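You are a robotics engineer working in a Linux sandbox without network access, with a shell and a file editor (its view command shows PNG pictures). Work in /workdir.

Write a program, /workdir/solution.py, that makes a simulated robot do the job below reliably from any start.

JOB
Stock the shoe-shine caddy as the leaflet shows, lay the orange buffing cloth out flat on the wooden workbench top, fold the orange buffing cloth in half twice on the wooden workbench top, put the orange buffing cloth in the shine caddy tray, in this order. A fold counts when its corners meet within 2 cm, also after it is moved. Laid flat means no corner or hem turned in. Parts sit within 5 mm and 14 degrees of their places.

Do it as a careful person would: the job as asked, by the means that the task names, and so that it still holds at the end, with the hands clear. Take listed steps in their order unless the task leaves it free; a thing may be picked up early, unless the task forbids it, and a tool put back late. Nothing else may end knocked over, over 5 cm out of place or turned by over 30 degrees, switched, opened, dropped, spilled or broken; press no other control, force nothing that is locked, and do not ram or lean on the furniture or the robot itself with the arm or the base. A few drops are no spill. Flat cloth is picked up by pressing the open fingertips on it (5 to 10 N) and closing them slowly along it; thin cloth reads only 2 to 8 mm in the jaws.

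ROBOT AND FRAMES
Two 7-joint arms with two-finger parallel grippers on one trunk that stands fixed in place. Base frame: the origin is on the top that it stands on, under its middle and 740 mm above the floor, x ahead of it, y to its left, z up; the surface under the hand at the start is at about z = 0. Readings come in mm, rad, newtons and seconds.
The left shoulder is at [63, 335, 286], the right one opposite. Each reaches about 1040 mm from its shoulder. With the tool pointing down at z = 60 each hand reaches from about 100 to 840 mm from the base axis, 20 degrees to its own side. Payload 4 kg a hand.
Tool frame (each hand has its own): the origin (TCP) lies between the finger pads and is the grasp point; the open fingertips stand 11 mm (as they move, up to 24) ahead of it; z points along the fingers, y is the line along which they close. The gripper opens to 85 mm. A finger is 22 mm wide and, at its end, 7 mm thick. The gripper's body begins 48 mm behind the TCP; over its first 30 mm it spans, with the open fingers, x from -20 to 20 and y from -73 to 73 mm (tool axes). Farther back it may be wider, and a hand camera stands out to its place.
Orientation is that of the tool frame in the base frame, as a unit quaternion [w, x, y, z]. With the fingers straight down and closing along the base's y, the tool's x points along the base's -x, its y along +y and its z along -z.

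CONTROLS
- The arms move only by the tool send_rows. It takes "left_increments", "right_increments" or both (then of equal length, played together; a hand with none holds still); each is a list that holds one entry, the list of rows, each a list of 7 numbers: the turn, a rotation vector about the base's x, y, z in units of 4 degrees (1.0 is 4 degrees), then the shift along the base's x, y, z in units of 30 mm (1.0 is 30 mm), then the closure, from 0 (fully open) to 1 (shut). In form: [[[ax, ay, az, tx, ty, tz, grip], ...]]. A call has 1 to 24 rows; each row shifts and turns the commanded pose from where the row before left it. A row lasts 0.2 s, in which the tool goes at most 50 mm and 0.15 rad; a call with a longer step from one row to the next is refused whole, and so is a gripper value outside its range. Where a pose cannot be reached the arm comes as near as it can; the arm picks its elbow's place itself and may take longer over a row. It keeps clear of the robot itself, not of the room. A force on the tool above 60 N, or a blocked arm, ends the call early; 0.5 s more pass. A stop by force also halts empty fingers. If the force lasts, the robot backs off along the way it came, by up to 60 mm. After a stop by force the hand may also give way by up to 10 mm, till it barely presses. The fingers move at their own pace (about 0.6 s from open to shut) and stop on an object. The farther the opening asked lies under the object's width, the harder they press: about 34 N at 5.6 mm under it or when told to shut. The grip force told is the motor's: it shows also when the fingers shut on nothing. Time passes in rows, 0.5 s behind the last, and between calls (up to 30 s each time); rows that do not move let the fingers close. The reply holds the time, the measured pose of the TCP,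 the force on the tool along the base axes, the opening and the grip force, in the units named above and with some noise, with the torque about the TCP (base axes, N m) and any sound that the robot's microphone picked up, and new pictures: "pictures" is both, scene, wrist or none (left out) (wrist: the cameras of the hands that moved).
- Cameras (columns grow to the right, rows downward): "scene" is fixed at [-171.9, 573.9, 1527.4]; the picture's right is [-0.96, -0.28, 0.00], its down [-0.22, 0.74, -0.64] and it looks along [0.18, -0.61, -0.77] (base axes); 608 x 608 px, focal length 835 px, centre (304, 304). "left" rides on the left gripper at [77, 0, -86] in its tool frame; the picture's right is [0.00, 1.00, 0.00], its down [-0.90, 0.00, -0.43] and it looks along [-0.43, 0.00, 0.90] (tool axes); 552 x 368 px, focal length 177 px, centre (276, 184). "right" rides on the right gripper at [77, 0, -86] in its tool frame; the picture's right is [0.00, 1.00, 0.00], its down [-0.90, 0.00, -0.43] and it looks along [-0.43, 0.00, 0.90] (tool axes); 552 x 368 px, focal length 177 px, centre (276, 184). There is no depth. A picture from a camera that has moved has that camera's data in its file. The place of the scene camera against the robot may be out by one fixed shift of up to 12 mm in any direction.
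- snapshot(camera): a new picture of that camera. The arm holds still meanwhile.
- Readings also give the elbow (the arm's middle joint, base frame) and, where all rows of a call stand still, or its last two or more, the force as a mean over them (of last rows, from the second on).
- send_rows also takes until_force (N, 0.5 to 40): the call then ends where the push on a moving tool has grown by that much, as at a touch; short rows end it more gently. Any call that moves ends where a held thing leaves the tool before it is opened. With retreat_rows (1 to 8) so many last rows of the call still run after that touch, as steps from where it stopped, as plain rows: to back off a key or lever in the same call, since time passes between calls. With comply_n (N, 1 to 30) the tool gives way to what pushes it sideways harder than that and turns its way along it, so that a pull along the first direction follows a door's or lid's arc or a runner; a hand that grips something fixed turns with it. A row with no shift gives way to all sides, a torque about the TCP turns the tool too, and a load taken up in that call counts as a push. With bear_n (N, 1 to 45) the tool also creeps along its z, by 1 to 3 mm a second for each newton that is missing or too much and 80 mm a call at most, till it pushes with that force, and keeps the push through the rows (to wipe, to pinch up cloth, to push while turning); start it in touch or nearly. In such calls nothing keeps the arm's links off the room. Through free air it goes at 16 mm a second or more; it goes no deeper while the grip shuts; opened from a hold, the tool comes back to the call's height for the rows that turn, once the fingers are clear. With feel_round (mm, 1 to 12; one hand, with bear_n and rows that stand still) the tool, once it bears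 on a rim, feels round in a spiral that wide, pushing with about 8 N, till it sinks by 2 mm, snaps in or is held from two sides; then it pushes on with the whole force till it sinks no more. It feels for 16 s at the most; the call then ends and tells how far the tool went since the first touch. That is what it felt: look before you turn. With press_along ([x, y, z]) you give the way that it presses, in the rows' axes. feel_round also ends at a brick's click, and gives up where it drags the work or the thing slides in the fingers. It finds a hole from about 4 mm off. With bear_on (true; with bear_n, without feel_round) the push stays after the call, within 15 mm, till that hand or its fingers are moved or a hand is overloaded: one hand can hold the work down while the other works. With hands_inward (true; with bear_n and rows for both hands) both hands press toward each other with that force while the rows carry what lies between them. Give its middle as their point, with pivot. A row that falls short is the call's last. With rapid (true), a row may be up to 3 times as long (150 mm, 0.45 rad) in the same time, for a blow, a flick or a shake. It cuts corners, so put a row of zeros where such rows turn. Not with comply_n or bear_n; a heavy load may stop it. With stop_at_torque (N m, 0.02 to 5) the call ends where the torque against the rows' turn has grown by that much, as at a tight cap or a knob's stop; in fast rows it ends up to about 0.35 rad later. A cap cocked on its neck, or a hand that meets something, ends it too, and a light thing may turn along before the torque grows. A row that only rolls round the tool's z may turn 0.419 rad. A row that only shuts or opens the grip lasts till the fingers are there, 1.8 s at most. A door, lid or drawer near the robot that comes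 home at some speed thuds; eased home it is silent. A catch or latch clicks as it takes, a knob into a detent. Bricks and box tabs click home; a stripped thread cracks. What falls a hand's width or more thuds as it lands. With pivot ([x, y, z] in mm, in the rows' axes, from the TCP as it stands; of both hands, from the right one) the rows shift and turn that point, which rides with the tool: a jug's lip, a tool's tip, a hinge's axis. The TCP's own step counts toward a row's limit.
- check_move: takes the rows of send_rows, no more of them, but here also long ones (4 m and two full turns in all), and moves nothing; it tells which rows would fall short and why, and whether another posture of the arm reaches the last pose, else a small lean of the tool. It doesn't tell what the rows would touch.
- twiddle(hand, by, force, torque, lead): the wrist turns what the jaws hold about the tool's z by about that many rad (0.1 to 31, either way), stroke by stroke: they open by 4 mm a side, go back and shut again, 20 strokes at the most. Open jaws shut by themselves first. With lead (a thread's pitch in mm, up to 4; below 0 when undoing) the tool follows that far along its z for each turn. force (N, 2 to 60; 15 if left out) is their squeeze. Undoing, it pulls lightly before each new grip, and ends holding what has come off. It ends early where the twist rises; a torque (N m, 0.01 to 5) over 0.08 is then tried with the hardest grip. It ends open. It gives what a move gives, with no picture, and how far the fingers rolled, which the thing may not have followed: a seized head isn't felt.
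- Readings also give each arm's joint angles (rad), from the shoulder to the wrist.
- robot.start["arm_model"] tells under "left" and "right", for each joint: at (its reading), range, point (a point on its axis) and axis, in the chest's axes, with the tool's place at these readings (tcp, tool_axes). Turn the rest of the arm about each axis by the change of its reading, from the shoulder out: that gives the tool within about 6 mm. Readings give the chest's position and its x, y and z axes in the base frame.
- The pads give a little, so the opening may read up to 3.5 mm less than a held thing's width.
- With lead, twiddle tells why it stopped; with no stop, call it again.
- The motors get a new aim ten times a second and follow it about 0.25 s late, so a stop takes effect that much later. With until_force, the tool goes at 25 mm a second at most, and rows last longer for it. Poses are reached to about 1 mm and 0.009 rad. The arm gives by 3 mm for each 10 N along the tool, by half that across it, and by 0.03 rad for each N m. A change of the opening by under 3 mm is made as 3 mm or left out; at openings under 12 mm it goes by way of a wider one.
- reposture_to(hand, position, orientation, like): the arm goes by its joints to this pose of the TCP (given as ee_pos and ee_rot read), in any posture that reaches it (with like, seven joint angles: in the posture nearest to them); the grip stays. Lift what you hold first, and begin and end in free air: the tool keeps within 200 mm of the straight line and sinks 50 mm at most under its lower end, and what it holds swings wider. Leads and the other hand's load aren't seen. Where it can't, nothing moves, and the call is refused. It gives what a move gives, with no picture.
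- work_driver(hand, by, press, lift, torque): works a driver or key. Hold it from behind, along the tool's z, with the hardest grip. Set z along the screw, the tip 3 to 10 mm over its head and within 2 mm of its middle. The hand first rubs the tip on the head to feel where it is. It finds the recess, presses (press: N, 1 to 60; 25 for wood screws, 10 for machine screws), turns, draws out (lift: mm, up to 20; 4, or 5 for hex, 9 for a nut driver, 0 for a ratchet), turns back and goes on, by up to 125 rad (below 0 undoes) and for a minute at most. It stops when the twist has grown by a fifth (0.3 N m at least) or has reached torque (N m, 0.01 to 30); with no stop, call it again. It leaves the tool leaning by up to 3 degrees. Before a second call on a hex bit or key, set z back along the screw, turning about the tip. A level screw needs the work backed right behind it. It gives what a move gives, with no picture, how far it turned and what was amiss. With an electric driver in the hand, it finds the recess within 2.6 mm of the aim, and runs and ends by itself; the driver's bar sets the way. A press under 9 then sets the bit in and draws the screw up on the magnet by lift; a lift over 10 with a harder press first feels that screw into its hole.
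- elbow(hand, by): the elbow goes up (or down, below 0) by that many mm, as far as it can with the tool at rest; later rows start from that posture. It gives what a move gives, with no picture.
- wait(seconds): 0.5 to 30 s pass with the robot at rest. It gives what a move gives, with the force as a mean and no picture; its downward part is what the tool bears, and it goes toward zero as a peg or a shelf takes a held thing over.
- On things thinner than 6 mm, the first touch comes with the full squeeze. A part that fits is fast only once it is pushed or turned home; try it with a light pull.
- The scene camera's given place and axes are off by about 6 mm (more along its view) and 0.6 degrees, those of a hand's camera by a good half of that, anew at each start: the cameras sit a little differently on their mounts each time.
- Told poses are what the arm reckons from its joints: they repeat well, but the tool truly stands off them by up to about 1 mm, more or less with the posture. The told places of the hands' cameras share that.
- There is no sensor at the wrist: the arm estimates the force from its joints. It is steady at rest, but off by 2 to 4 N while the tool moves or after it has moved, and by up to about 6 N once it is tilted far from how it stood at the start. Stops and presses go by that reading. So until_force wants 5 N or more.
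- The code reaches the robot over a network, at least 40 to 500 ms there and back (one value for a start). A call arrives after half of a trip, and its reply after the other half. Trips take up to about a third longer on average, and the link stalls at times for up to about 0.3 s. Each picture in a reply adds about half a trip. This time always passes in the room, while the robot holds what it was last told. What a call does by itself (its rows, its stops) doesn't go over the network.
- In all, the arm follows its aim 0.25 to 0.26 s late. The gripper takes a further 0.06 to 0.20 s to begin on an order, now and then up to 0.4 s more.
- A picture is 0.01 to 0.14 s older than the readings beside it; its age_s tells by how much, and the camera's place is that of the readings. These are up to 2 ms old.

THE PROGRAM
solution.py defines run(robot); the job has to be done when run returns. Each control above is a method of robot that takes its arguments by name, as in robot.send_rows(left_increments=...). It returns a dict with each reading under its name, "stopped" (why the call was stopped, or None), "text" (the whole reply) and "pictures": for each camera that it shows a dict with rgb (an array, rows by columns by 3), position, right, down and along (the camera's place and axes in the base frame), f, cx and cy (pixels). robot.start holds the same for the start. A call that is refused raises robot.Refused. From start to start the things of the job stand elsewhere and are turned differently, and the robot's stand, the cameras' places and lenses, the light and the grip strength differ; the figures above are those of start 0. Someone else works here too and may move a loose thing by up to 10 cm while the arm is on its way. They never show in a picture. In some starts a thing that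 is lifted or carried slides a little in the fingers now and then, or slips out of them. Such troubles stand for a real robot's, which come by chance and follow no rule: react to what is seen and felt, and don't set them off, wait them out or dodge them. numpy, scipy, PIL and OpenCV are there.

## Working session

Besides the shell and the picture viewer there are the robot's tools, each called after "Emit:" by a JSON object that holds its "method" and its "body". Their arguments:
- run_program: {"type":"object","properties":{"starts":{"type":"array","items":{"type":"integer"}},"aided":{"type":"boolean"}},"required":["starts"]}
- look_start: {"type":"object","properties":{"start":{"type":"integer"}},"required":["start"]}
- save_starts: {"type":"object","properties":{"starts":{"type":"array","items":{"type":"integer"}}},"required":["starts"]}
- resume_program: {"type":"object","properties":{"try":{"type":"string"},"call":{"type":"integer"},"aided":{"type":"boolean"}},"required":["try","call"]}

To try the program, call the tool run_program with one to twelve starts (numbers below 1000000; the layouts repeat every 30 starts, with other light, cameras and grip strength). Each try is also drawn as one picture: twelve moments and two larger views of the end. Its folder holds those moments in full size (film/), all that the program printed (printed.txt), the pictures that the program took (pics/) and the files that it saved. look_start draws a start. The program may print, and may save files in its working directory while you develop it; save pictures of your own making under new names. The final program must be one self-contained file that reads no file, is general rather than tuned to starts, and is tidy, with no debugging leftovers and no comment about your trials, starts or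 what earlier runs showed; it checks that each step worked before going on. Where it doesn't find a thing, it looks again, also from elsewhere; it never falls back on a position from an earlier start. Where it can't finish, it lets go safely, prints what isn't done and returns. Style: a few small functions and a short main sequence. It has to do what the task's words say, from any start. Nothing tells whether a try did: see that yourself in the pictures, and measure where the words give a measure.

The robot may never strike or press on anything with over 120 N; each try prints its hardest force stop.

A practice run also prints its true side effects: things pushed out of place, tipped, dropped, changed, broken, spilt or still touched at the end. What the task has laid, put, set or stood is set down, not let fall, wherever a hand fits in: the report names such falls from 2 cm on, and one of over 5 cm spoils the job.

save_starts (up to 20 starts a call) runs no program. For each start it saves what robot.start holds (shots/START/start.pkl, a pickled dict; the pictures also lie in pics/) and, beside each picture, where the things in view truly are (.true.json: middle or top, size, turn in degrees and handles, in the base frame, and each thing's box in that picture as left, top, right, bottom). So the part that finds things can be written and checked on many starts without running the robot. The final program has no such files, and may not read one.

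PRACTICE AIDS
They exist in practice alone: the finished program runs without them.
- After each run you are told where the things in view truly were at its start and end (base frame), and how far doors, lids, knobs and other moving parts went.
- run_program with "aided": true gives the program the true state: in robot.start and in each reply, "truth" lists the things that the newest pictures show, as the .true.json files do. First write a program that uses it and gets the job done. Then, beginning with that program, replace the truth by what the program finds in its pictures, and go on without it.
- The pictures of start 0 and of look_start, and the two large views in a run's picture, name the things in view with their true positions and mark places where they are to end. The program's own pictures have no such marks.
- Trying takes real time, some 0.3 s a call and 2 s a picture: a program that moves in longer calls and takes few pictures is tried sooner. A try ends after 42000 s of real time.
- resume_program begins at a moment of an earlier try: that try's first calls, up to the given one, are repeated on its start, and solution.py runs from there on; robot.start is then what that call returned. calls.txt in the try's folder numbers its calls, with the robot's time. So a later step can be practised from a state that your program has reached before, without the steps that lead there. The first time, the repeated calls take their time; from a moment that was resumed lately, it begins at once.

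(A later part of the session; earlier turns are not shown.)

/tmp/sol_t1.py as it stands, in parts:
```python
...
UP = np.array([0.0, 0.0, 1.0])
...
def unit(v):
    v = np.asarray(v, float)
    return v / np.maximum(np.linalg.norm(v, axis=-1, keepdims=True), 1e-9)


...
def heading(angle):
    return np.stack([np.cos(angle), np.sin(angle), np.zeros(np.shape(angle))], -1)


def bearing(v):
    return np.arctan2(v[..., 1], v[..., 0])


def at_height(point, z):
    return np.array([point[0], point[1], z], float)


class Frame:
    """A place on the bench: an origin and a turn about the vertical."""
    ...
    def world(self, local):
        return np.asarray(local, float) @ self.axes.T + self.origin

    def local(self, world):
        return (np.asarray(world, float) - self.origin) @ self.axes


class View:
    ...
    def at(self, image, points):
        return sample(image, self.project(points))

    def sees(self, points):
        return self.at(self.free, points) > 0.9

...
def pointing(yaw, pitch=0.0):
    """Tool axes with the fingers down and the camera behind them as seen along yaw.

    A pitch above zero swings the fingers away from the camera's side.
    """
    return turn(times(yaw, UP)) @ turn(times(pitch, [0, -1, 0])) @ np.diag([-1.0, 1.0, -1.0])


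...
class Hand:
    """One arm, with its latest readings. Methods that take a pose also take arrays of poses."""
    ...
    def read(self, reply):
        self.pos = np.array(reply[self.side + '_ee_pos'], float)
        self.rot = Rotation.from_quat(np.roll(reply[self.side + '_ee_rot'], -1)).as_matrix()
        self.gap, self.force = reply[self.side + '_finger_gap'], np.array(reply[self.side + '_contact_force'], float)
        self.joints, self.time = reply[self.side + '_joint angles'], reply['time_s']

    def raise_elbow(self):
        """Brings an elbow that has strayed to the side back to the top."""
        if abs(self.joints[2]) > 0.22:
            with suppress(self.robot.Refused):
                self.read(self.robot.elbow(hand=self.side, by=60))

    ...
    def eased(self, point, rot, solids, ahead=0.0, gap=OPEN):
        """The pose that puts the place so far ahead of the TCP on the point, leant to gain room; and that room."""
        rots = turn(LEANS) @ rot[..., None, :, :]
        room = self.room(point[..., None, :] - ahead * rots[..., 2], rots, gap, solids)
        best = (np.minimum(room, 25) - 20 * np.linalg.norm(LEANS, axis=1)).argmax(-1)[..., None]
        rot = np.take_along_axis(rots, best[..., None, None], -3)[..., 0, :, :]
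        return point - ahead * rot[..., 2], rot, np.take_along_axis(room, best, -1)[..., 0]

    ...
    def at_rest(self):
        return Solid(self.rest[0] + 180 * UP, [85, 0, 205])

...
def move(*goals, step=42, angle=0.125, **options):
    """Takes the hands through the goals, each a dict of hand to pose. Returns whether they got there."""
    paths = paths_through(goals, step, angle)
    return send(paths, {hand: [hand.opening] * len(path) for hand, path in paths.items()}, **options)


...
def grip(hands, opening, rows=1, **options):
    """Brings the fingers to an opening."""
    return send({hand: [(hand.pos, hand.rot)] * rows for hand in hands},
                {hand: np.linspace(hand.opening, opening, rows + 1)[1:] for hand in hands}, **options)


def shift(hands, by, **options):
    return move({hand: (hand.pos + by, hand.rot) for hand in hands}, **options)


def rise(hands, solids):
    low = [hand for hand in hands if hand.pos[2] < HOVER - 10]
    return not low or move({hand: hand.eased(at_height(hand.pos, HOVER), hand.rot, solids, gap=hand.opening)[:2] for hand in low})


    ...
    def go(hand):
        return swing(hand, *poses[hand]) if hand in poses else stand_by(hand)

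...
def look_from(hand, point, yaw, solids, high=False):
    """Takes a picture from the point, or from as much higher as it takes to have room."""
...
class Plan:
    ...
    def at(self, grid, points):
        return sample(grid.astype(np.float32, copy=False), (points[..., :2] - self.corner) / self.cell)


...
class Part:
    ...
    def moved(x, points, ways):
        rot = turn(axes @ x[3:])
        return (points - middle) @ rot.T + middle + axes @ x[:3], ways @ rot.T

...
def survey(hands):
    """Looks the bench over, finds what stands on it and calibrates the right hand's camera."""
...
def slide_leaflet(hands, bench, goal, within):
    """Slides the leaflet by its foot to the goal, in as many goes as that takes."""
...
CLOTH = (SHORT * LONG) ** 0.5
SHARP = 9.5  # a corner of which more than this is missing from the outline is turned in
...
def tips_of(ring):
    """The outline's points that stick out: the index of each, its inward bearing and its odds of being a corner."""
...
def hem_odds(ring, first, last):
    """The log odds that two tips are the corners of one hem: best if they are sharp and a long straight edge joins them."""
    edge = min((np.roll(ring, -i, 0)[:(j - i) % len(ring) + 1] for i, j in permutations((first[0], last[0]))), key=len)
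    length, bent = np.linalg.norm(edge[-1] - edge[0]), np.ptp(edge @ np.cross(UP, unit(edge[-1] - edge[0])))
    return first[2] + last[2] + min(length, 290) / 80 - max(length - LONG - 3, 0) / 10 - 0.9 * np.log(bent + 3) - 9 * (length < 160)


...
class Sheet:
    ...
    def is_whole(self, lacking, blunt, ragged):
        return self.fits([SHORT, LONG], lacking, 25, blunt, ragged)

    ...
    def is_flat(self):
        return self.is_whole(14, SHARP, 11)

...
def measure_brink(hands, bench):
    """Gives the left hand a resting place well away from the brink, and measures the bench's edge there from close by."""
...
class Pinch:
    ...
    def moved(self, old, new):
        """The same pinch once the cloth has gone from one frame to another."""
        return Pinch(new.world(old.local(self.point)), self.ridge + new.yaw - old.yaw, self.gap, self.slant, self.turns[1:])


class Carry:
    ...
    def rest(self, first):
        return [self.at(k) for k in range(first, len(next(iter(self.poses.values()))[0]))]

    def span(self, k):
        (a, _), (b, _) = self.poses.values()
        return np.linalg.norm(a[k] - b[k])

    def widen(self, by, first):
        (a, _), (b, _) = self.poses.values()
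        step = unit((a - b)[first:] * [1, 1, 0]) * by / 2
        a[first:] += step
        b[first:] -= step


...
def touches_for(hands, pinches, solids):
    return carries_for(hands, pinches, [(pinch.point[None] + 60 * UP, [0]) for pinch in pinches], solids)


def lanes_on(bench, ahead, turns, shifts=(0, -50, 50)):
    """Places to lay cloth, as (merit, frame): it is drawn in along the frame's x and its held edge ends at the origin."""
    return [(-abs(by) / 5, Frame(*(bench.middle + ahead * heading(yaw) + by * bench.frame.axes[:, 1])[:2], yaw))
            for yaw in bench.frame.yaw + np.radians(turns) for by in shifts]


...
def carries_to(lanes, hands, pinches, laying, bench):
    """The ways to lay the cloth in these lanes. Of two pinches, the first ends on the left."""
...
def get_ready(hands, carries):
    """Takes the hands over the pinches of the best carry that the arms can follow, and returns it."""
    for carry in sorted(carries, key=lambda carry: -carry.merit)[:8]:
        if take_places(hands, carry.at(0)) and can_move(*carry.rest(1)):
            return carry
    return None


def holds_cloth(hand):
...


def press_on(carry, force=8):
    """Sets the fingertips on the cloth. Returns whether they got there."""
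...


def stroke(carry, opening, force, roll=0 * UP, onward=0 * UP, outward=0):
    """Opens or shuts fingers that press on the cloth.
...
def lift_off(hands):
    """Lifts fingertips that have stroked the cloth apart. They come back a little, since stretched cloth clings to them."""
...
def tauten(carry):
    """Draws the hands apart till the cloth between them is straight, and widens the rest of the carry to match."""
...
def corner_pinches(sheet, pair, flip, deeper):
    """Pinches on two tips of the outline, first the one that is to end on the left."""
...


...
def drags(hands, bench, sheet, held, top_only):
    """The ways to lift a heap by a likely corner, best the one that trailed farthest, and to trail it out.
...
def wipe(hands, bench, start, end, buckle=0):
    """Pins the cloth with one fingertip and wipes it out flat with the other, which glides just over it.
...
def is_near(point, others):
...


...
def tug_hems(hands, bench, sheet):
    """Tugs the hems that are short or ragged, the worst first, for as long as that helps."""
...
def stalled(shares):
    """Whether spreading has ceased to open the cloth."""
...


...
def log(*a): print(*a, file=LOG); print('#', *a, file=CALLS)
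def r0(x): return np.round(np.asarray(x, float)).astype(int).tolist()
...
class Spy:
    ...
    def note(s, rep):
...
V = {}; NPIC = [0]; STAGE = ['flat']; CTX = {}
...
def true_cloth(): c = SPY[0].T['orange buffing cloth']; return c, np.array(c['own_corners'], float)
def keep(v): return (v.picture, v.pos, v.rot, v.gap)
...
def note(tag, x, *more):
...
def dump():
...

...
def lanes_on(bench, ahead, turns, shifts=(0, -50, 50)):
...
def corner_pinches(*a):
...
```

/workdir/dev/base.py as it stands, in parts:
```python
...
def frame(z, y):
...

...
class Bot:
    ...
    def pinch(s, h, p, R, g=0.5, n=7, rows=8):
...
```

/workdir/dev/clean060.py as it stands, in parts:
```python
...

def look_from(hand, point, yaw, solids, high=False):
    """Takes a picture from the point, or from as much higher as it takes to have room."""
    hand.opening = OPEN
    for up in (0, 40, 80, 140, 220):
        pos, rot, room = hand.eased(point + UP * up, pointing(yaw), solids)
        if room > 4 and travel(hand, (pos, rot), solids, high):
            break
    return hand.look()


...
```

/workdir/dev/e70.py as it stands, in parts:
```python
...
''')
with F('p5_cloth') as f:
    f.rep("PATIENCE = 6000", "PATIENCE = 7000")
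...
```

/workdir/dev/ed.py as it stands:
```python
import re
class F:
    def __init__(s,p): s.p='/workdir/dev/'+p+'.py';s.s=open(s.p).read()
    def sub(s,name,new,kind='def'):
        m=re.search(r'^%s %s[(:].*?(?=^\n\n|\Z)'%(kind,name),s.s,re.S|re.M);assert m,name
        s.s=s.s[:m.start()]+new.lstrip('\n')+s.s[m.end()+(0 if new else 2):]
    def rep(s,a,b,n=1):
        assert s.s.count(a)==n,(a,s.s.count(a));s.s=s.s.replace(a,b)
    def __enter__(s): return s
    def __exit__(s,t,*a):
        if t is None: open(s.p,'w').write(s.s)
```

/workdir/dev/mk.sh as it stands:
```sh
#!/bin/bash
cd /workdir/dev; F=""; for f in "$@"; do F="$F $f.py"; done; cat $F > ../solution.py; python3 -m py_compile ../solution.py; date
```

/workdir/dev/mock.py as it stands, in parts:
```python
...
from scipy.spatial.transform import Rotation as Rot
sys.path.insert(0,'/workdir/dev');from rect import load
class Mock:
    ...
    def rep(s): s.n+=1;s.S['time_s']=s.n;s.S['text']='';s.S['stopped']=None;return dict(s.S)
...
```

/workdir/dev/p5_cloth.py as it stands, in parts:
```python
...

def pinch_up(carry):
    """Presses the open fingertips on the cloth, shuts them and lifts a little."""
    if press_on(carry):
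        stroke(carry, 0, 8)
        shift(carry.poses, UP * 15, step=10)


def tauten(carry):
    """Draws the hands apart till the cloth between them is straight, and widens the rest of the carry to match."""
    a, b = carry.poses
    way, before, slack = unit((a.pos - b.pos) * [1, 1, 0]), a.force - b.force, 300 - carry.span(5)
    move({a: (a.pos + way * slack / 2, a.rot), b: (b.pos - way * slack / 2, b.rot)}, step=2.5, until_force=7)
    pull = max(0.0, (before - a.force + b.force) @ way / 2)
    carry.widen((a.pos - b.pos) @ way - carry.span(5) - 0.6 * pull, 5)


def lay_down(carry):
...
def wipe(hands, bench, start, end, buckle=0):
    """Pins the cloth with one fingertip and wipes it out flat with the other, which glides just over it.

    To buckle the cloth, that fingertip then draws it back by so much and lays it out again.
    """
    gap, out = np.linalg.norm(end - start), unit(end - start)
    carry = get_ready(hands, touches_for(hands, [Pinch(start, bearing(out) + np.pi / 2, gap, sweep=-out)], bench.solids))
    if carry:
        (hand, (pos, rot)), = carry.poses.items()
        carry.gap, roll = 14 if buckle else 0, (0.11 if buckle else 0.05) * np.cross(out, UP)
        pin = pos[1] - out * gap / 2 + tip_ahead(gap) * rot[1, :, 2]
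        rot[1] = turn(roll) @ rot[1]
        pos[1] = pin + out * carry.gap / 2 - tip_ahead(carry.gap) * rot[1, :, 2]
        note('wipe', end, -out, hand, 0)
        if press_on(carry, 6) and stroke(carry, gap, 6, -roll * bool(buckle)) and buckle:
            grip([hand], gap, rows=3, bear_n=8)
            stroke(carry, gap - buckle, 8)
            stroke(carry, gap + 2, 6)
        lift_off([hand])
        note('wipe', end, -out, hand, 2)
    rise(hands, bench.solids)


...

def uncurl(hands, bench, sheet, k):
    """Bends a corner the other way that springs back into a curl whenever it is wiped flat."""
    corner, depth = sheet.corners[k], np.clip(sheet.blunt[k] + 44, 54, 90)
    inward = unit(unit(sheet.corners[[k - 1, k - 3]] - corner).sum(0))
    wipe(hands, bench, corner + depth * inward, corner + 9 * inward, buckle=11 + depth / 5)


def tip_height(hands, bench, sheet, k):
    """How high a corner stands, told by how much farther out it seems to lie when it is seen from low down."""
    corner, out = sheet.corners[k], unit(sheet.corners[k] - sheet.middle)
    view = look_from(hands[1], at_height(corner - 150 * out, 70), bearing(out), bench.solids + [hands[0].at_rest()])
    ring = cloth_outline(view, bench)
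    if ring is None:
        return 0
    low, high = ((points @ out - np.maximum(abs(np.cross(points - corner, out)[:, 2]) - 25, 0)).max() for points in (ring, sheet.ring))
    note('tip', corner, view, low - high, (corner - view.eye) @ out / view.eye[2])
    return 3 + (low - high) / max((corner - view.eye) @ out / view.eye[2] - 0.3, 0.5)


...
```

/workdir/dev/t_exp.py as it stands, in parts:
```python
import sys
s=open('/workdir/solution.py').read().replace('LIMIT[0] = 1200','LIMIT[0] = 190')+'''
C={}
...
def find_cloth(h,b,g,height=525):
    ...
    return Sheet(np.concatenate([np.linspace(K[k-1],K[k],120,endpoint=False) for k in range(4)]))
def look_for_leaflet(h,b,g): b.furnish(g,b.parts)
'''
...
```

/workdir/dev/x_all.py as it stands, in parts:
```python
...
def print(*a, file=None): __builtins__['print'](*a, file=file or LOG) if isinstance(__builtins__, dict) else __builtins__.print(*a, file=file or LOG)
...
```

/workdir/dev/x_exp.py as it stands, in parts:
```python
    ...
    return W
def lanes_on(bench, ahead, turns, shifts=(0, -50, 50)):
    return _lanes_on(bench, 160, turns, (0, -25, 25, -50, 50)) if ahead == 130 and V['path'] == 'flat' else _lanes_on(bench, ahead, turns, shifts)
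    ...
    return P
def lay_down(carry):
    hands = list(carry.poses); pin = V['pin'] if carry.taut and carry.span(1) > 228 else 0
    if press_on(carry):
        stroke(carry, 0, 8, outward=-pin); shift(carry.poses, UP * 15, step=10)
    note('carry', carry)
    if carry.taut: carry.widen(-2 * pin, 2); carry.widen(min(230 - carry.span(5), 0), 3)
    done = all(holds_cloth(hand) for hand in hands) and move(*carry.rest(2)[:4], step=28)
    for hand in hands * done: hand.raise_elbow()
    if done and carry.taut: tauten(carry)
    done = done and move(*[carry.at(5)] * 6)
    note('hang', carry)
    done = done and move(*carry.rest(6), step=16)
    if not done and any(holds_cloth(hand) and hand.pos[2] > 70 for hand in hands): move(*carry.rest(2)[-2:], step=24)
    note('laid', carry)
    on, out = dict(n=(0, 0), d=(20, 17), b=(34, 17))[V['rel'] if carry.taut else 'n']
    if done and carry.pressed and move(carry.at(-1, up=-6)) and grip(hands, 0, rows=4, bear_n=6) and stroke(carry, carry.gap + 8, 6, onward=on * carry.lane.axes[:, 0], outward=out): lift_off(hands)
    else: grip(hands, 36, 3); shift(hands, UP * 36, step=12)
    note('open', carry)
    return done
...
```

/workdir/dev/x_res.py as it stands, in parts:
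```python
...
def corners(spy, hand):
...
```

```bash
cd /workdir/dev
cat > /tmp/e1.py <<'E'
import sys; sys.path.insert(0,'/workdir/dev')
from ed import F
with F('p2_arm') as f:
    f.rep("def look_from(hand, point, yaw, solids, high=False):","def look_from(hand, point, yaw, solids, high=False, pitch=0.0):")
    f.rep("hand.eased(point + UP * up, pointing(yaw), solids)","hand.eased(point + UP * up, pointing(yaw, pitch), solids)")
with F('p5_cloth') as f:
    f.sub('pinch_up','''
def pinch_up(carry):
    """Presses the open fingertips on the cloth, shuts them and lifts a little. Returns whether each hand has a fold of it.

    At the two ends of a hem the hands close in meanwhile, or they would draw the cloth from under each other.
    """
    inward = 17 * (carry.taut and carry.span(1) > 228)
    if press_on(carry):
        stroke(carry, 0, 8, outward=-inward)
        shift(carry.poses, UP * 15, step=10)
    if carry.taut:
        carry.widen(-2 * inward, 2)
        carry.widen(min(230 - carry.span(5), 0), 3)
    note('carry', carry)
    return all(holds_cloth(hand) and hand.gap > 1.4 for hand in carry.poses)
''')
    f.sub('lay_down','''
def stroke_open(carry):
    """Presses the pinches down and opens them outward, which smooths their ridges. Returns whether that was done."""
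    hands, (onward, outward) = list(carry.poses), (20, 17) if carry.taut else (0, 0)
    return (move(carry.at(-1, up=-6)) and grip(hands, 0, rows=4, bear_n=6)
            and stroke(carry, carry.gap + 8, 6, onward=onward * carry.lane.axes[:, 0], outward=outward))


def lay_down(carry):
    """Pinches the cloth, lifts it, lets it come to rest, lays it and lets go. Returns whether it stayed in hand."""
    hands = list(carry.poses)
    done = pinch_up(carry) and move(*carry.rest(2)[:4], step=28)
    for hand in hands * done:
        hand.raise_elbow()
    if done and carry.taut:
        tauten(carry)
    done = done and move(*[carry.at(5)] * 6)
    note('hang', carry)
    done = done and move(*carry.rest(6), step=16)
    if not done and any(holds_cloth(hand) and hand.pos[2] > 70 for hand in hands):
        move(*carry.rest(2)[-2:], step=24)
    note('laid', carry)
    if done and carry.pressed and stroke_open(carry):
        lift_off(hands)
    else:
        grip(hands, 36, 3)
        shift(hands, UP * 36, step=12)
    note('open', carry)
    return done
''')
    f.sub('spreads','''
def spreads(hands, bench, sheet, held, deeper, keep=False, flip=False):
    """The ways to hang the cloth up by two likely corners and lay it out, perhaps flipped.

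    Corners that are turned in are left to hang, since a pinch would crease them for good; so are those last held, unless
    they are to be kept. If the best two are out of reach, places are preferred that bring them within it.
    """
    def worth(pair):
        again, sound = (sum(is_near(sheet.ring[tip[0]], points) for tip in pair) for points in (held, sheet.corners[sheet.blunt < SHARP]))
        return 100 * (hem_odds(sheet.ring, *pair) + sound * (sheet.share > 0.85) + (0.15 if keep else -0.3) * again ** 2)

    found, wanted = [], None
    path = np.array([[-400, 303, 0], [-170, 208, 0], [-75, 110, 0], [-20, 30, 0], [0, 22 if flip else 14, 0.0]])
    for pair in sorted(combinations(tips_of(sheet.ring), 2), key=worth, reverse=True)[:4]:
        if worth(pair) < -170 or found and worth(pair) + 150 < max(carry.merit for carry in found):
            break
        (left, right), lanes = corner_pinches(sheet, pair, flip, deeper), lanes_on(bench, 160, (90, -90), (0, -25, 25, -50, 50))
        if wanted and not flip:
            now = Frame(*(left.point + right.point)[:2] / 2, bearing(left.point - right.point) - np.pi / 2)
            lanes += [(merit + 60, lane) for merit, lane in lanes + lanes_on(bench, 160, (60, -60, 120, -120), (0, -50))
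                      if touches_for(hands, [pinch.moved(now, lane) for pinch in wanted], bench.solids)]
        for carry in carries_to(lanes, hands, [left, right], path, bench):
            carry.merit, carry.taut, carry.pressed = carry.merit + worth(pair), True, not flip
            found.append(carry)
        wanted = wanted or not found and (left, right)
    return found
''')
    f.rep("def lanes_on(bench, ahead, turns, shifts=(0, -50, 50)):","def lanes_on(bench, ahead, turns, shifts):")
    f.rep("look_from(hands[1], at_height(corner - 150 * out, 70), bearing(out), bench.solids + [hands[0].at_rest()])","look_from(hands[1], at_height(corner - 90 * out, 70), bearing(out), bench.solids + [hands[0].at_rest()], pitch=0.45)")
    f.rep('''def uncurl(hands''','''def unroll(hands, bench, sheet, k):
    """Draws the cloth back over a corner that is turned under, so that the bench brushes it out."""
    corner, flap = sheet.corners[k], max(sheet.blunt[k], 10)
    inward = unit(unit(sheet.corners[[k - 1, k - 3]] - corner).sum(0))
    wipe(hands, bench, corner + (2 * flap + 92) * inward, corner + (2 * flap + 16) * inward, buckle=min(2 * flap + 16, 56))


def uncurl(hands''')
    f.rep('''            stroke(carry, gap - buckle, 8)
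''','''            note('wipe', end, -out, hand, 1)
            stroke(carry, gap - buckle, 8)
            note('wipe', end, -out, hand, 1)
''')
E
python3 /tmp/e1.py; grep -c "none for" /workdir/runs/068_start*/log.txt; grep -h "none for" /workdir/runs/068_start*/log.txt; grep -h -B3 -A1 "short: row" /workdir/runs/068_start9/moves.txt | cut -c1-170 | head -30; cat mock.py
```

```text
/workdir/runs/068_start1/log.txt:1
/workdir/runs/068_start11/log.txt:0
/workdir/runs/068_start13/log.txt:0
/workdir/runs/068_start14/log.txt:0
/workdir/runs/068_start15/log.txt:0
/workdir/runs/068_start2/log.txt:0
/workdir/runs/068_start3/log.txt:0
/workdir/runs/068_start4/log.txt:0
/workdir/runs/068_start5/log.txt:0
/workdir/runs/068_start6/log.txt:0
/workdir/runs/068_start8/log.txt:0
/workdir/runs/068_start9/log.txt:0
none for {'path': 'flat', 'rel': 'n', 'pin': 17, 'slant': 0.785}
#   carry t208 rl lane [-328, 166] -90 m -101 gaps [2.5, 7.6]
85 213.0 lay_down<loop send   l[647.7, -137.6, 322.1] F[2, 1, 1] g7.6 q[0.7, 0.8, 0.4, 0.6, -0.4, 1.3, -2.3] r[597.8, -262.7, 322.8] F[2, 0, 0] g2.5 q[-0.1, 0.5, -0.2, 1.
86 214.6 lay_down<loop send   l[671.0, -138.5, 316.6] F[0, 1, 1] g7.6 q[0.8, 0.9, 0.5, 0.6, -0.3, 1.3, -2.4] r[670.7, -277.6, 315.3] F[0, 0, 2] g2.5 q[-0.2, 0.5, -0.3, 1.
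#   ! 215.6 right hand short: row 1
87 215.6 raise_elbow<lay_down elbo {'by': 60}  r[670.3, -277.3, 315.7] F[0, 1, 2] g2.5 q[-0.2, 0.5, -0.3, 1.4, -0.0, 0.9, 0.7]
#   ! 217.1 left hand short: row 1
88 217.1 raise_elbow<lay_down elbo {'by': 60}  l[671.0, -138.7, 315.9] F[0, 0, 0] g7.6 q[0.8, 0.9, 0.2, 0.6, -0.0, 1.3, -2.5]
--
#   carry t418 lr lane [-247, 409] 60 m 279 gaps [2.5, 2.5]
156 423.5 lay_down<loop send   l[331.5, -10.5, 331.1] F[0, -2, 0] g2.5 q[0.8, 0.3, -0.1, 1.4, 0.0, 1.4, -1.4] r[245.7, -227.1, 331.7] F[1, -1, -1] g2.5 q[0.2, -0.1, -0.3,
157 425.1 lay_down<loop send   l[266.9, 14.6, 327.4] F[1, -2, 1] g2.5 q[0.8, 0.2, -0.2, 1.6, 0.0, 1.4, -1.3] r[153.7, -186.3, 327.1] F[1, -1, -2] g2.5 q[0.2, -0.2, -0.5, 
#   ! 426.1 right hand short: row 1
158 426.1 raise_elbow<lay_down elbo {'by': 60}  r[154.1, -186.4, 327.0] F[1, 0, -2] g2.5 q[0.2, -0.2, -0.5, 2.0, -0.1, 1.6, 1.1]
--
#   carry t543 lr lane [-327, 426] 90 m 45 gaps [2.5, 4.0]
198 548.6 lay_down<loop send   l[264.7, -139.4, 322.6] F[1, -4, 2] g2.5 q[1.1, 0.5, -0.2, 1.1, 0.1, 1.5, 1.0] r[307.2, -329.0, 323.6] F[2, 2, -1] g3.6 q[-0.1, -0.1, -0.1,
199 550.0 lay_down<loop send   l[200.0, -110.2, 318.0] F[2, -6, 1] g2.5 q[1.1, 0.4, -0.2, 1.4, 0.1, 1.4, 1.0] r[206.9, -307.0, 318.4] F[2, 4, -1] g4.0 q[-0.2, -0.2, -0.1,
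#   ! 551.0 left hand short: row 1
200 551.0 raise_elbow<lay_down elbo {'by': 60}  l[199.7, -110.2, 318.5] F[1, -6, 0] g2.5 q[1.1, 0.4, -0.2, 1.4, 0.1, 1.4, 1.0]
--
#   carry t610 lr lane [-328, 456] 90 m -31 gaps [2.5, 2.1]
224 615.0 lay_down<loop send   l[284.8, -68.2, 336.7] F[1, -1, 1] g2.5 q[0.8, 0.4, -0.3, 1.3, 0.1, 1.5, 0.0] r[392.0, -266.6, 337.2] F[2, 0, 1] g1.5 q[0.2, 0.1, -0.0, 1.7
225 617.6 lay_down<loop send   l[200.6, -93.0, 326.6] F[0, 0, 0] g2.5 q[0.8, 0.4, -0.6, 1.4, 0.2, 1.4, 0.9] r[205.1, -322.3, 325.3] F[1, -2, 0] g1.5 q[0.0, -0.2, 0.1, 2.0
#   ! 619.1 left hand short: row 1
226 619.1 raise_elbow<lay_down elbo {'by': 60}  l[201.1, -92.9, 326.8] F[0, 0, 0] g2.5 q[1.0, 0.3, -0.3, 1.4, 0.1, 1.4, 1.0]
--
284 780.4 lay_down<loop send   l[519.6, -107.5, 34.6] F[0, 0, -2] g3.2 q[0.7, 1.0, -0.0, 1.1, 0.0, 1.1, 1.6] r[506.5, -311.9, 36.0] F[0, -1, -2] g2.1 q[0.0, 0.7, -0.0, 1.
#   carry t780 lr lane [-328, 456] 90 m 264 gaps [3.2, 2.1]
285 785.8 lay_down<loop send   l[200.5, -105.1, 326.3] F[1, -1, 0] g3.2 q[1.1, 0.4, -0.3, 1.4, 0.1, 1.4, 1.6] r[203.4, -307.5, 326.0] F[1, 0, -2] g2.1 q[0.0, -0.2, -0.2, 
#   ! 786.8 left hand short: row 1
# smoke test: kinematic robot, pictures = stored picture warped over the bench plane
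import sys,os,pickle,runpy,time,numpy as np,cv2
from scipy.spatial.transform import Rotation as Rot
sys.path.insert(0,'/workdir/dev');from rect import load
class Mock:
    class Refused(Exception):pass
    def __init__(s,n):
        s.start=pickle.load(open(f'/workdir/shots/{n}/start.pkl','rb'));s.D,s.T=load(n);s.start['truth']=list(s.T.values());s.S=dict(s.start);s.n=0
        s.cam={}
        for h in('left','right'):
            P=s.start['pictures'][h];R=s.rot(h);s.cam[h]={k:R.T@(P[k]-(np.array(s.S[h+'_ee_pos']) if k=='position' else 0)) for k in('position','right','down','along')}
    def rot(s,h): return Rot.from_quat(np.roll(s.S[h+'_ee_rot'],-1)).as_matrix()
    def rep(s): s.n+=1;s.S['time_s']=s.n;s.S['text']='';s.S['stopped']=None;return dict(s.S)
    def send_rows(s,**k):
        for h in('left','right'):
            if h+'_increments' not in k: continue
            rows=k[h+'_increments'][0];assert 1<=len(rows)<=24
            import json;json.dumps(k)
            for r in rows:
                r=np.array(r);assert np.linalg.norm(r[3:6])*30<=50*(3 if k.get('rapid') else 1) and np.radians(np.linalg.norm(r[:3])*4)<=.15*(3 if k.get('rapid') else 1) and 0<=r[6]<=1,r
                s.S[h+'_ee_pos']=list(s.S[h+'_ee_pos']+r[3:6]*30);s.S[h+'_ee_rot']=list(np.roll(Rot.from_matrix(Rot.from_rotvec(np.radians(r[:3]*4)).as_matrix()@s.rot(h)).as_quat(),1))
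                s.S[h+'_finger_gap']=max(85*(1-r[6]),float(os.environ.get('GAP',4)))
        return s.rep()
    def reposture_to(s,hand,position,orientation,like):
        import json;json.dumps([position,orientation,like])
        s.S[hand+'_ee_pos']=position;s.S[hand+'_ee_rot']=orientation;s.S[hand+'_joint angles']=like;return s.rep()
    def elbow(s,hand,by): return s.rep()
    def wait(s,seconds): return s.rep()
    def check_move(s,**k): return {'text':'','stopped':None}
    def snapshot(s,camera):
        R=s.rot(camera);P=dict(s.start['pictures'][camera])
        for k,v in s.cam[camera].items(): P[k]=R@v+(np.array(s.S[camera+'_ee_pos']) if k=='position' else 0)
        d=min((d for d in s.D if d['side']==camera),key=lambda d:np.linalg.norm(d['pic']['position']-P['position']))['pic']
        I,J=np.meshgrid(np.arange(552),np.arange(368));ray=((I-275.5)/P['f'])[...,None]*P['right']+((J-183.5)/P['f'])[...,None]*P['down']+P['along']
        X=P['position']+ray*(-P['position'][2]/np.minimum(ray[...,2:],-1e-3))-d['position'];w=np.maximum(X@d['along'],1)
        P['rgb']=cv2.remap(d['rgb'],(275.5+d['f']*(X@d['right'])/w).astype('f4'),(183.5+d['f']*(X@d['down'])/w).astype('f4'),1,borderMode=cv2.BORDER_REPLICATE)
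        return {'pictures':{camera:P},'text':'taken','stopped':None,'truth':list(s.T.values())}
os.makedirs('/tmp/mock',exist_ok=True);os.chdir('/tmp/mock');t=time.time()
m=Mock(int(sys.argv[1]));runpy.run_path('/workdir/solution.py')['run'](m);print('calls',m.n,'cpu',round(time.time()-t))
```

```bash
cd /workdir/dev; cat > x_exp.py <<'E'

def choose(*a): return a[CTX['rng'].integers(len(a))]
def vary(): pass
def kinds(sheet):
    K = true_cloth()[1]; out = []
    for c in sheet.corners:
        j = np.linalg.norm((K - c)[:, :2], axis=1).argmin(); d = np.linalg.norm((K[j] - c)[:2]); z = K[j, 2]
        out.append((('.' if z < 12 else '^') if d < 13 else 'U' if z < 2.6 else 'T', int(j), round(d), round(z)))
    return out
def inspect(hands, bench, sheet, ks, when):
    r = hands[1]; solids = bench.solids + [hands[0].at_rest()]
    for k in ks:
        corner, out = sheet.corners[k], unit(sheet.corners[k] - sheet.middle)
        a = look_from(r, at_height(corner - 90 * out, 70), bearing(out), solids, pitch=0.45)
        b = look_from(r, at_height(corner + 60 * out, 110), bearing(out), solids, pitch=-0.3)
        DATA.append(dict(tag='corner', when=when, t=SPY[0].t, K=true_cloth()[1], k=k, ring=sheet.ring, views=[keep(a), keep(b)]))
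    rise(hands, bench.solids)
def show(sheet): log('   state', *[f'{j}{a}{d}/{z}' for a, j, d, z in sorted(kinds(sheet), key=lambda s: s[1])])
def loop(hands, bench, sheet):
    held, shares, heaps, slips, misses, under, stuck = [], [], 0, 0, 0, set(), False
    while True:
        shares, heaps, deeper = shares + [sheet.share], (heaps + 1) * (sheet.share < 0.28), 7 * (slips % 3); carry = None
        same = bool(misses % 2 and sheet.share > 0.85)
        if not heaps and not stalled(shares):
            carry = get_ready(hands, stuck and spreads(hands, bench, sheet, held, deeper, True, True) or spreads(hands, bench, sheet, held, deeper, same))
        if not carry: carry, shares = get_ready(hands, drags(hands, bench, sheet, held, top_only=heaps % 5 > 2 or stalled(shares))), []
        done = lay_down(carry); held = [pos for pos, _ in carry.at(-1 if done else 1).values()]; rise(hands, bench.solids)
        sheet = find_cloth(hands, bench, carry.lane.world([-CLOTH / 2, 0, 0]) if done else sheet.middle); V.update(same=same)
        note('flat', sheet, ('Fs'[carry.pressed] if carry.taut else 'dD'[carry.gap == 36]) + 'x' * (not done))
        misses, slips, stuck = (misses + done) * (sheet.share > 0.76), (slips + 1) * (not done), False
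        if not done or not sheet.is_whole(90, 70, 55): continue
        show(sheet)
        ks = [k for k in range(4) if not is_near(sheet.corners[k], held)] if not carry.pressed else range(4) if sheet.is_whole(55, 38, 38) else []
        for turn_ in range(2):
            st = kinds(sheet); inspect(hands, bench, sheet, ks, turn_); ks = [k for k in ks if st[k][0] != '.' and not (turn_ and st[k][0] == 'U')]; how = ''
            for k in ks:
                op = 'n' if st[k][0] == 'U' else 'u' if st[k][0] == '^' or turn_ else choose('u', 'w'); how += op + str(st[k][1])
                dict(n=unroll, u=uncurl, w=wipe_corner)[op](hands, bench, sheet, k)
            if not ks: break
            where = sheet.corners[ks]; sheet = find_cloth(hands, bench, sheet.middle); note('flat', sheet, how); show(sheet)
            if not sheet.is_whole(90, 70, 55): break
            ks = [k for k in range(4) if is_near(sheet.corners[k], where)]
        now = {j for a, j, d, z in kinds(sheet) if a == 'U' and d > 15}; stuck, under = bool(now & under) and carry.pressed, now
        if all(s[0] == '.' for s in kinds(sheet)):
            if not sheet.is_flat(): sheet = tug_hems(hands, bench, sheet)
            if sheet.is_flat(): log('FLAT', round(SPY[0].t)); misses = 0
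def run(robot):
    import traceback
    robot = Spy(robot); LIMIT[0] = 1700
    try:
        hands = [Hand(robot, side) for side in ('left', 'right')]; bench = survey(hands)
        CTX.update(hands=hands, bench=bench, rng=np.random.default_rng(abs(int(bench.leaflet.origin @ [10, 70, 0])))); vary()
        slide_leaflet(hands, bench, Frame(*bench.frame.world([170, 345, 0])[:2], bench.frame.yaw), 50); measure_brink(hands, bench)
        loop(hands, bench, find_cloth(hands, bench, bench.middle + 220 * bench.brink.axes[:, 0]))
    except Exception as e: log('TIME' if 'dev time' in str(e) else traceback.format_exc()[-700:])
    dump()
E
sed -i "s/'LIMIT\[0\] = 1200','LIMIT\[0\] = 190'/'LIMIT[0] = 1700','LIMIT[0] = 520'/" t_exp.py
python3 - <<'E'
s=open('t_exp.py').read()
s=s.replace("def look_for_leaflet","""_lf=look_from
def look_from(h,p,y,s,high=False,pitch=0):
    v=_lf(h,p,y,s,high,pitch)
    if pitch: c=p+heading(y)*(90 if pitch>0 else -60); c[2]=3; print('look',pitch,r0(c[:2]),'eye',r0(Frame(*c[:2],y).local(v.eye)),v.sees(np.array([c-40*heading(y),c,c+50*heading(y)])))
    return v
def kinds(sheet): return [(choose(*'....U^T'),k,20,1) for k in range(4)]
def look_for_leaflet""")
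open('t_exp.py','w').write(s)
E
./mk.sh p0_head p1_view p2_arm p3_find p4_stock p4b_leaflet p5_cloth x_spy x_note x_exp; (python3 t_exp.py 1 > /tmp/o1.txt 2>&1 &  python3 t_exp.py 2 > /tmp/o2.txt 2>&1; wait); grep -v "^  wipe\|state" /tmp/o1.txt | head -50;  grep -v "^  wipe\|state" /tmp/o2.txt | head -50
```

```text
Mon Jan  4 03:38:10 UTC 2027
look 0.45 [317, -353] eye [-193, -5, 115] [ True  True  True]
look -0.3 [317, -353] eye [8, 16, 209] [ True  True  True]
look 0.45 [632, -354] eye [-193, -5, 115] [ True  True  True]
look -0.3 [632, -354] eye [-3, -45, 192] [ True  True  True]
look 0.45 [633, -60] eye [-193, -5, 115] [ True  True  True]
look -0.3 [633, -60] eye [-4, 35, 196] [ True  True  True]
look 0.45 [318, -59] eye [-193, -5, 115] [ True  True  True]
look -0.3 [318, -59] eye [15, -5, 213] [ True  True  True]
look 0.45 [317, -353] eye [-193, -5, 115] [ True  True  True]
look -0.3 [317, -353] eye [8, 16, 209] [ True  True  True]
look 0.45 [242, -353] eye [-193, -5, 115] [ True  True  True]
look -0.3 [242, -353] eye [31, 40, 211] [ True  True  True]
look 0.45 [557, -354] eye [-193, -5, 115] [ True  True  True]
look -0.3 [557, -354] eye [-6, -10, 201] [ True  True  True]
look 0.45 [558, -60] eye [-193, -5, 115] [ True  True  True]
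look -0.3 [558, -60] eye [8, 16, 209] [ True  True  True]
look 0.45 [243, -59] eye [-193, -5, 115] [ True  True  True]
look -0.3 [243, -59] eye [15, -5, 213] [ True  True  True]
look 0.45 [557, -354] eye [-193, -5, 115] [ True  True  True]
look -0.3 [557, -354] eye [-6, -10, 201] [ True  True  True]
look 0.45 [242, -353] eye [-193, -5, 115] [ True  True  True]
look -0.3 [242, -353] eye [31, 40, 211] [ True  True  True]
look 0.45 [557, -354] eye [-193, -5, 115] [ True  True  True]
look -0.3 [557, -354] eye [-6, -10, 201] [ True  True  True]
look 0.45 [558, -60] eye [-193, -5, 115] [ True  True  True]
look -0.3 [558, -60] eye [8, 16, 209] [ True  True  True]
look 0.45 [243, -59] eye [-193, -5, 115] [ True  True  True]
look -0.3 [243, -59] eye [15, -5, 213] [ True  True  True]
look 0.45 [557, -354] eye [-193, -5, 115] [ True  True  True]
look -0.3 [557, -354] eye [-6, -10, 201] [ True  True  True]
look 0.45 [558, -60] eye [-193, -5, 115] [ True  True  True]
look -0.3 [558, -60] eye [8, 16, 209] [ True  True  True]
look 0.45 [317, -353] eye [-193, -5, 115] [ True  True  True]
look -0.3 [317, -353] eye [8, 16, 209] [ True  True  True]
look 0.45 [632, -354] eye [-193, -5, 115] [ True  True  True]
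look -0.3 [632, -354] eye [-3, -45, 192] [ True  True  True]
look 0.45 [633, -60] eye [-193, -5, 115] [ True  True  True]
look -0.3 [633, -60] eye [-4, 35, 196] [ True  True  True]
look 0.45 [318, -59] eye [-193, -5, 115] [ True  True  True]
look -0.3 [318, -59] eye [15, -5, 213] [ True  True  True]
look 0.45 [317, -353] eye [-193, -5, 115] [ True  True  True]
look -0.3 [317, -353] eye [8, 16, 209] [ True  True  True]
look 0.45 [318, -59] eye [-193, -5, 115] [ True  True  True]
look -0.3 [318, -59] eye [15, -5, 213] [ True  True  True]
look 0.45 [317, -353] eye [-193, -5, 115] [ True  True  True]
look -0.3 [317, -353] eye [8, 16, 209] [ True  True  True]
look 0.45 [632, -354] eye [-193, -5, 115] [ True  True  True]
look -0.3 [632, -354] eye [-3, -45, 192] [ True  True  True]
look 0.45 [633, -60] eye [-193, -5, 115] [ True  True  True]
look -0.3 [633, -60] eye [-4, 35, 196] [ True  True  True]
look 0.45 [195, -99] eye [-200, -5, 116] [ True  True  True]
look -0.3 [195, -99] eye [-29, 13, 229] [ True  True  True]
look 0.45 [405, -305] eye [-200, -5, 116] [ True  True  True]
look -0.3 [405, -305] eye [11, -5, 219] [ True  True  True]
look 0.45 [626, -80] eye [-200, -5, 116] [ True  True  True]
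look -0.3 [626, -80] eye [-8, -47, 196] [ True  True  True]
look 0.45 [416, 126] eye [-200, -5, 116] [ True  True  True]
look -0.3 [416, 126] eye [-30, 10, 188] [ True  True  True]
look 0.45 [626, -80] eye [-200, -5, 116] [ True  True  True]
look -0.3 [626, -80] eye [-8, -47, 196] [ True  True  True]
look 0.45 [195, -99] eye [-200, -5, 116] [ True  True  True]
look -0.3 [195, -99] eye [-29, 13, 229] [ True  True  True]
look 0.45 [405, -305] eye [-200, -5, 116] [ True  True  True]
look -0.3 [405, -305] eye [11, -5, 219] [ True  True  True]
look 0.45 [626, -80] eye [-200, -5, 116] [ True  True  True]
look -0.3 [626, -80] eye [-8, -47, 196] [ True  True  True]
look 0.45 [416, 126] eye [-200, -5, 116] [ True  True  True]
look -0.3 [416, 126] eye [-30, 10, 188] [ True  True  True]
look 0.45 [125, -170] eye [-200, -5, 116] [ True  True  True]
look -0.3 [125, -170] eye [59, -28, 226] [ True  True  True]
look 0.45 [335, -376] eye [-200, -5, 116] [ True  True  True]
look -0.3 [335, -376] eye [11, -5, 219] [ True  True  True]
look 0.45 [556, -151] eye [-200, -5, 116] [ True  True  True]
look -0.3 [556, -151] eye [11, -5, 219] [ True  True  True]
look 0.45 [346, 55] eye [-200, -5, 116] [ True  True  True]
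look -0.3 [346, 55] eye [-11, -6, 206] [ True  True  True]
look 0.45 [125, -170] eye [-200, -5, 116] [ True  True  True]
look -0.3 [125, -170] eye [59, -28, 226] [ True  True  True]
look 0.45 [335, -376] eye [-200, -5, 116] [ True  True  True]
look -0.3 [335, -376] eye [11, -5, 219] [ True  True  True]
look 0.45 [556, -151] eye [-200, -5, 116] [ True  True  True]
look -0.3 [556, -151] eye [11, -5, 219] [ True  True  True]
look 0.45 [346, 55] eye [-200, -5, 116] [ True  True  True]
look -0.3 [346, 55] eye [-11, -6, 206] [ True  True  True]
look 0.45 [125, -170] eye [-200, -5, 116] [ True  True  True]
look -0.3 [125, -170] eye [59, -28, 226] [ True  True  True]
look 0.45 [335, -376] eye [-200, -5, 116] [ True  True  True]
look -0.3 [335, -376] eye [11, -5, 219] [ True  True  True]
look 0.45 [556, -151] eye [-200, -5, 116] [ True  True  True]
look -0.3 [556, -151] eye [11, -5, 219] [ True  True  True]
look 0.45 [346, 55] eye [-200, -5, 116] [ True  True  True]
look -0.3 [346, 55] eye [-11, -6, 206] [ True  True  True]
look 0.45 [125, -170] eye [-200, -5, 116] [ True  True  True]
look -0.3 [125, -170] eye [59, -28, 226] [ True  True  True]
look 0.45 [346, 55] eye [-200, -5, 116] [ True  True  True]
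look -0.3 [346, 55] eye [-11, -6, 206] [ True  True  True]
look 0.45 [195, -99] eye [-200, -5, 116] [ True  True  True]
look -0.3 [195, -99] eye [-29, 13, 229] [ True  True  True]
look 0.45 [405, -305] eye [-200, -5, 116] [ True  True  True]
look -0.3 [405, -305] eye [11, -5, 219] [ True  True  True]
```

```bash
cd /workdir/dev; for n in 1 2; do grep -v "^look\|state\|  wipe" /tmp/o$n.txt | head -20; grep -c "  wipe" /tmp/o$n.txt; grep -c False /tmp/o$n.txt; done
```

```text
calls 521 cpu 37
brink [-370.0, -203.5, 0.0] [1.0]
  carry t37 lr lane [-330, 452] 90 m 652 gaps [4.0, 4.0]
FLAT 100
  carry t106 rl lane [-330, 132] -90 m 644 gaps [4.0, 4.0]
  carry t154 rl lane [-330, 132] -90 m 683 gaps [4.0, 4.0]
  carry t229 lr lane [-330, 452] 90 m 652 gaps [4.0, 4.0]
  carry t315 lr lane [-330, 452] 90 m 708 gaps [4.0, 4.0]
FLAT 384
  carry t390 rl lane [-330, 132] -90 m 644 gaps [4.0, 4.0]
  carry t481 rl lane [-330, 132] -90 m 683 gaps [4.0, 4.0]
TIME

16
0
calls 521 cpu 38
brink [-242.0, -206.8, 0.0] [1.0]
  carry t37 lr lane [-328, 458] 90 m 653 gaps [4.0, 4.0]
  carry t92 lr lane [-328, 458] 90 m 713 gaps [4.0, 4.0]
  carry t132 rl lane [-328, 113] -90 m 648 gaps [4.0, 4.0]
  carry t238 rl lane [-328, 113] -90 m 702 gaps [4.0, 4.0]
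FLAT 319
  carry t326 lr lane [-328, 458] 90 m 653 gaps [4.0, 4.0]
  carry t425 lr lane [-328, 458] 90 m 713 gaps [4.0, 4.0]
  carry t465 rl lane [-328, 113] -90 m 648 gaps [4.0, 4.0]
TIME

14
0
```

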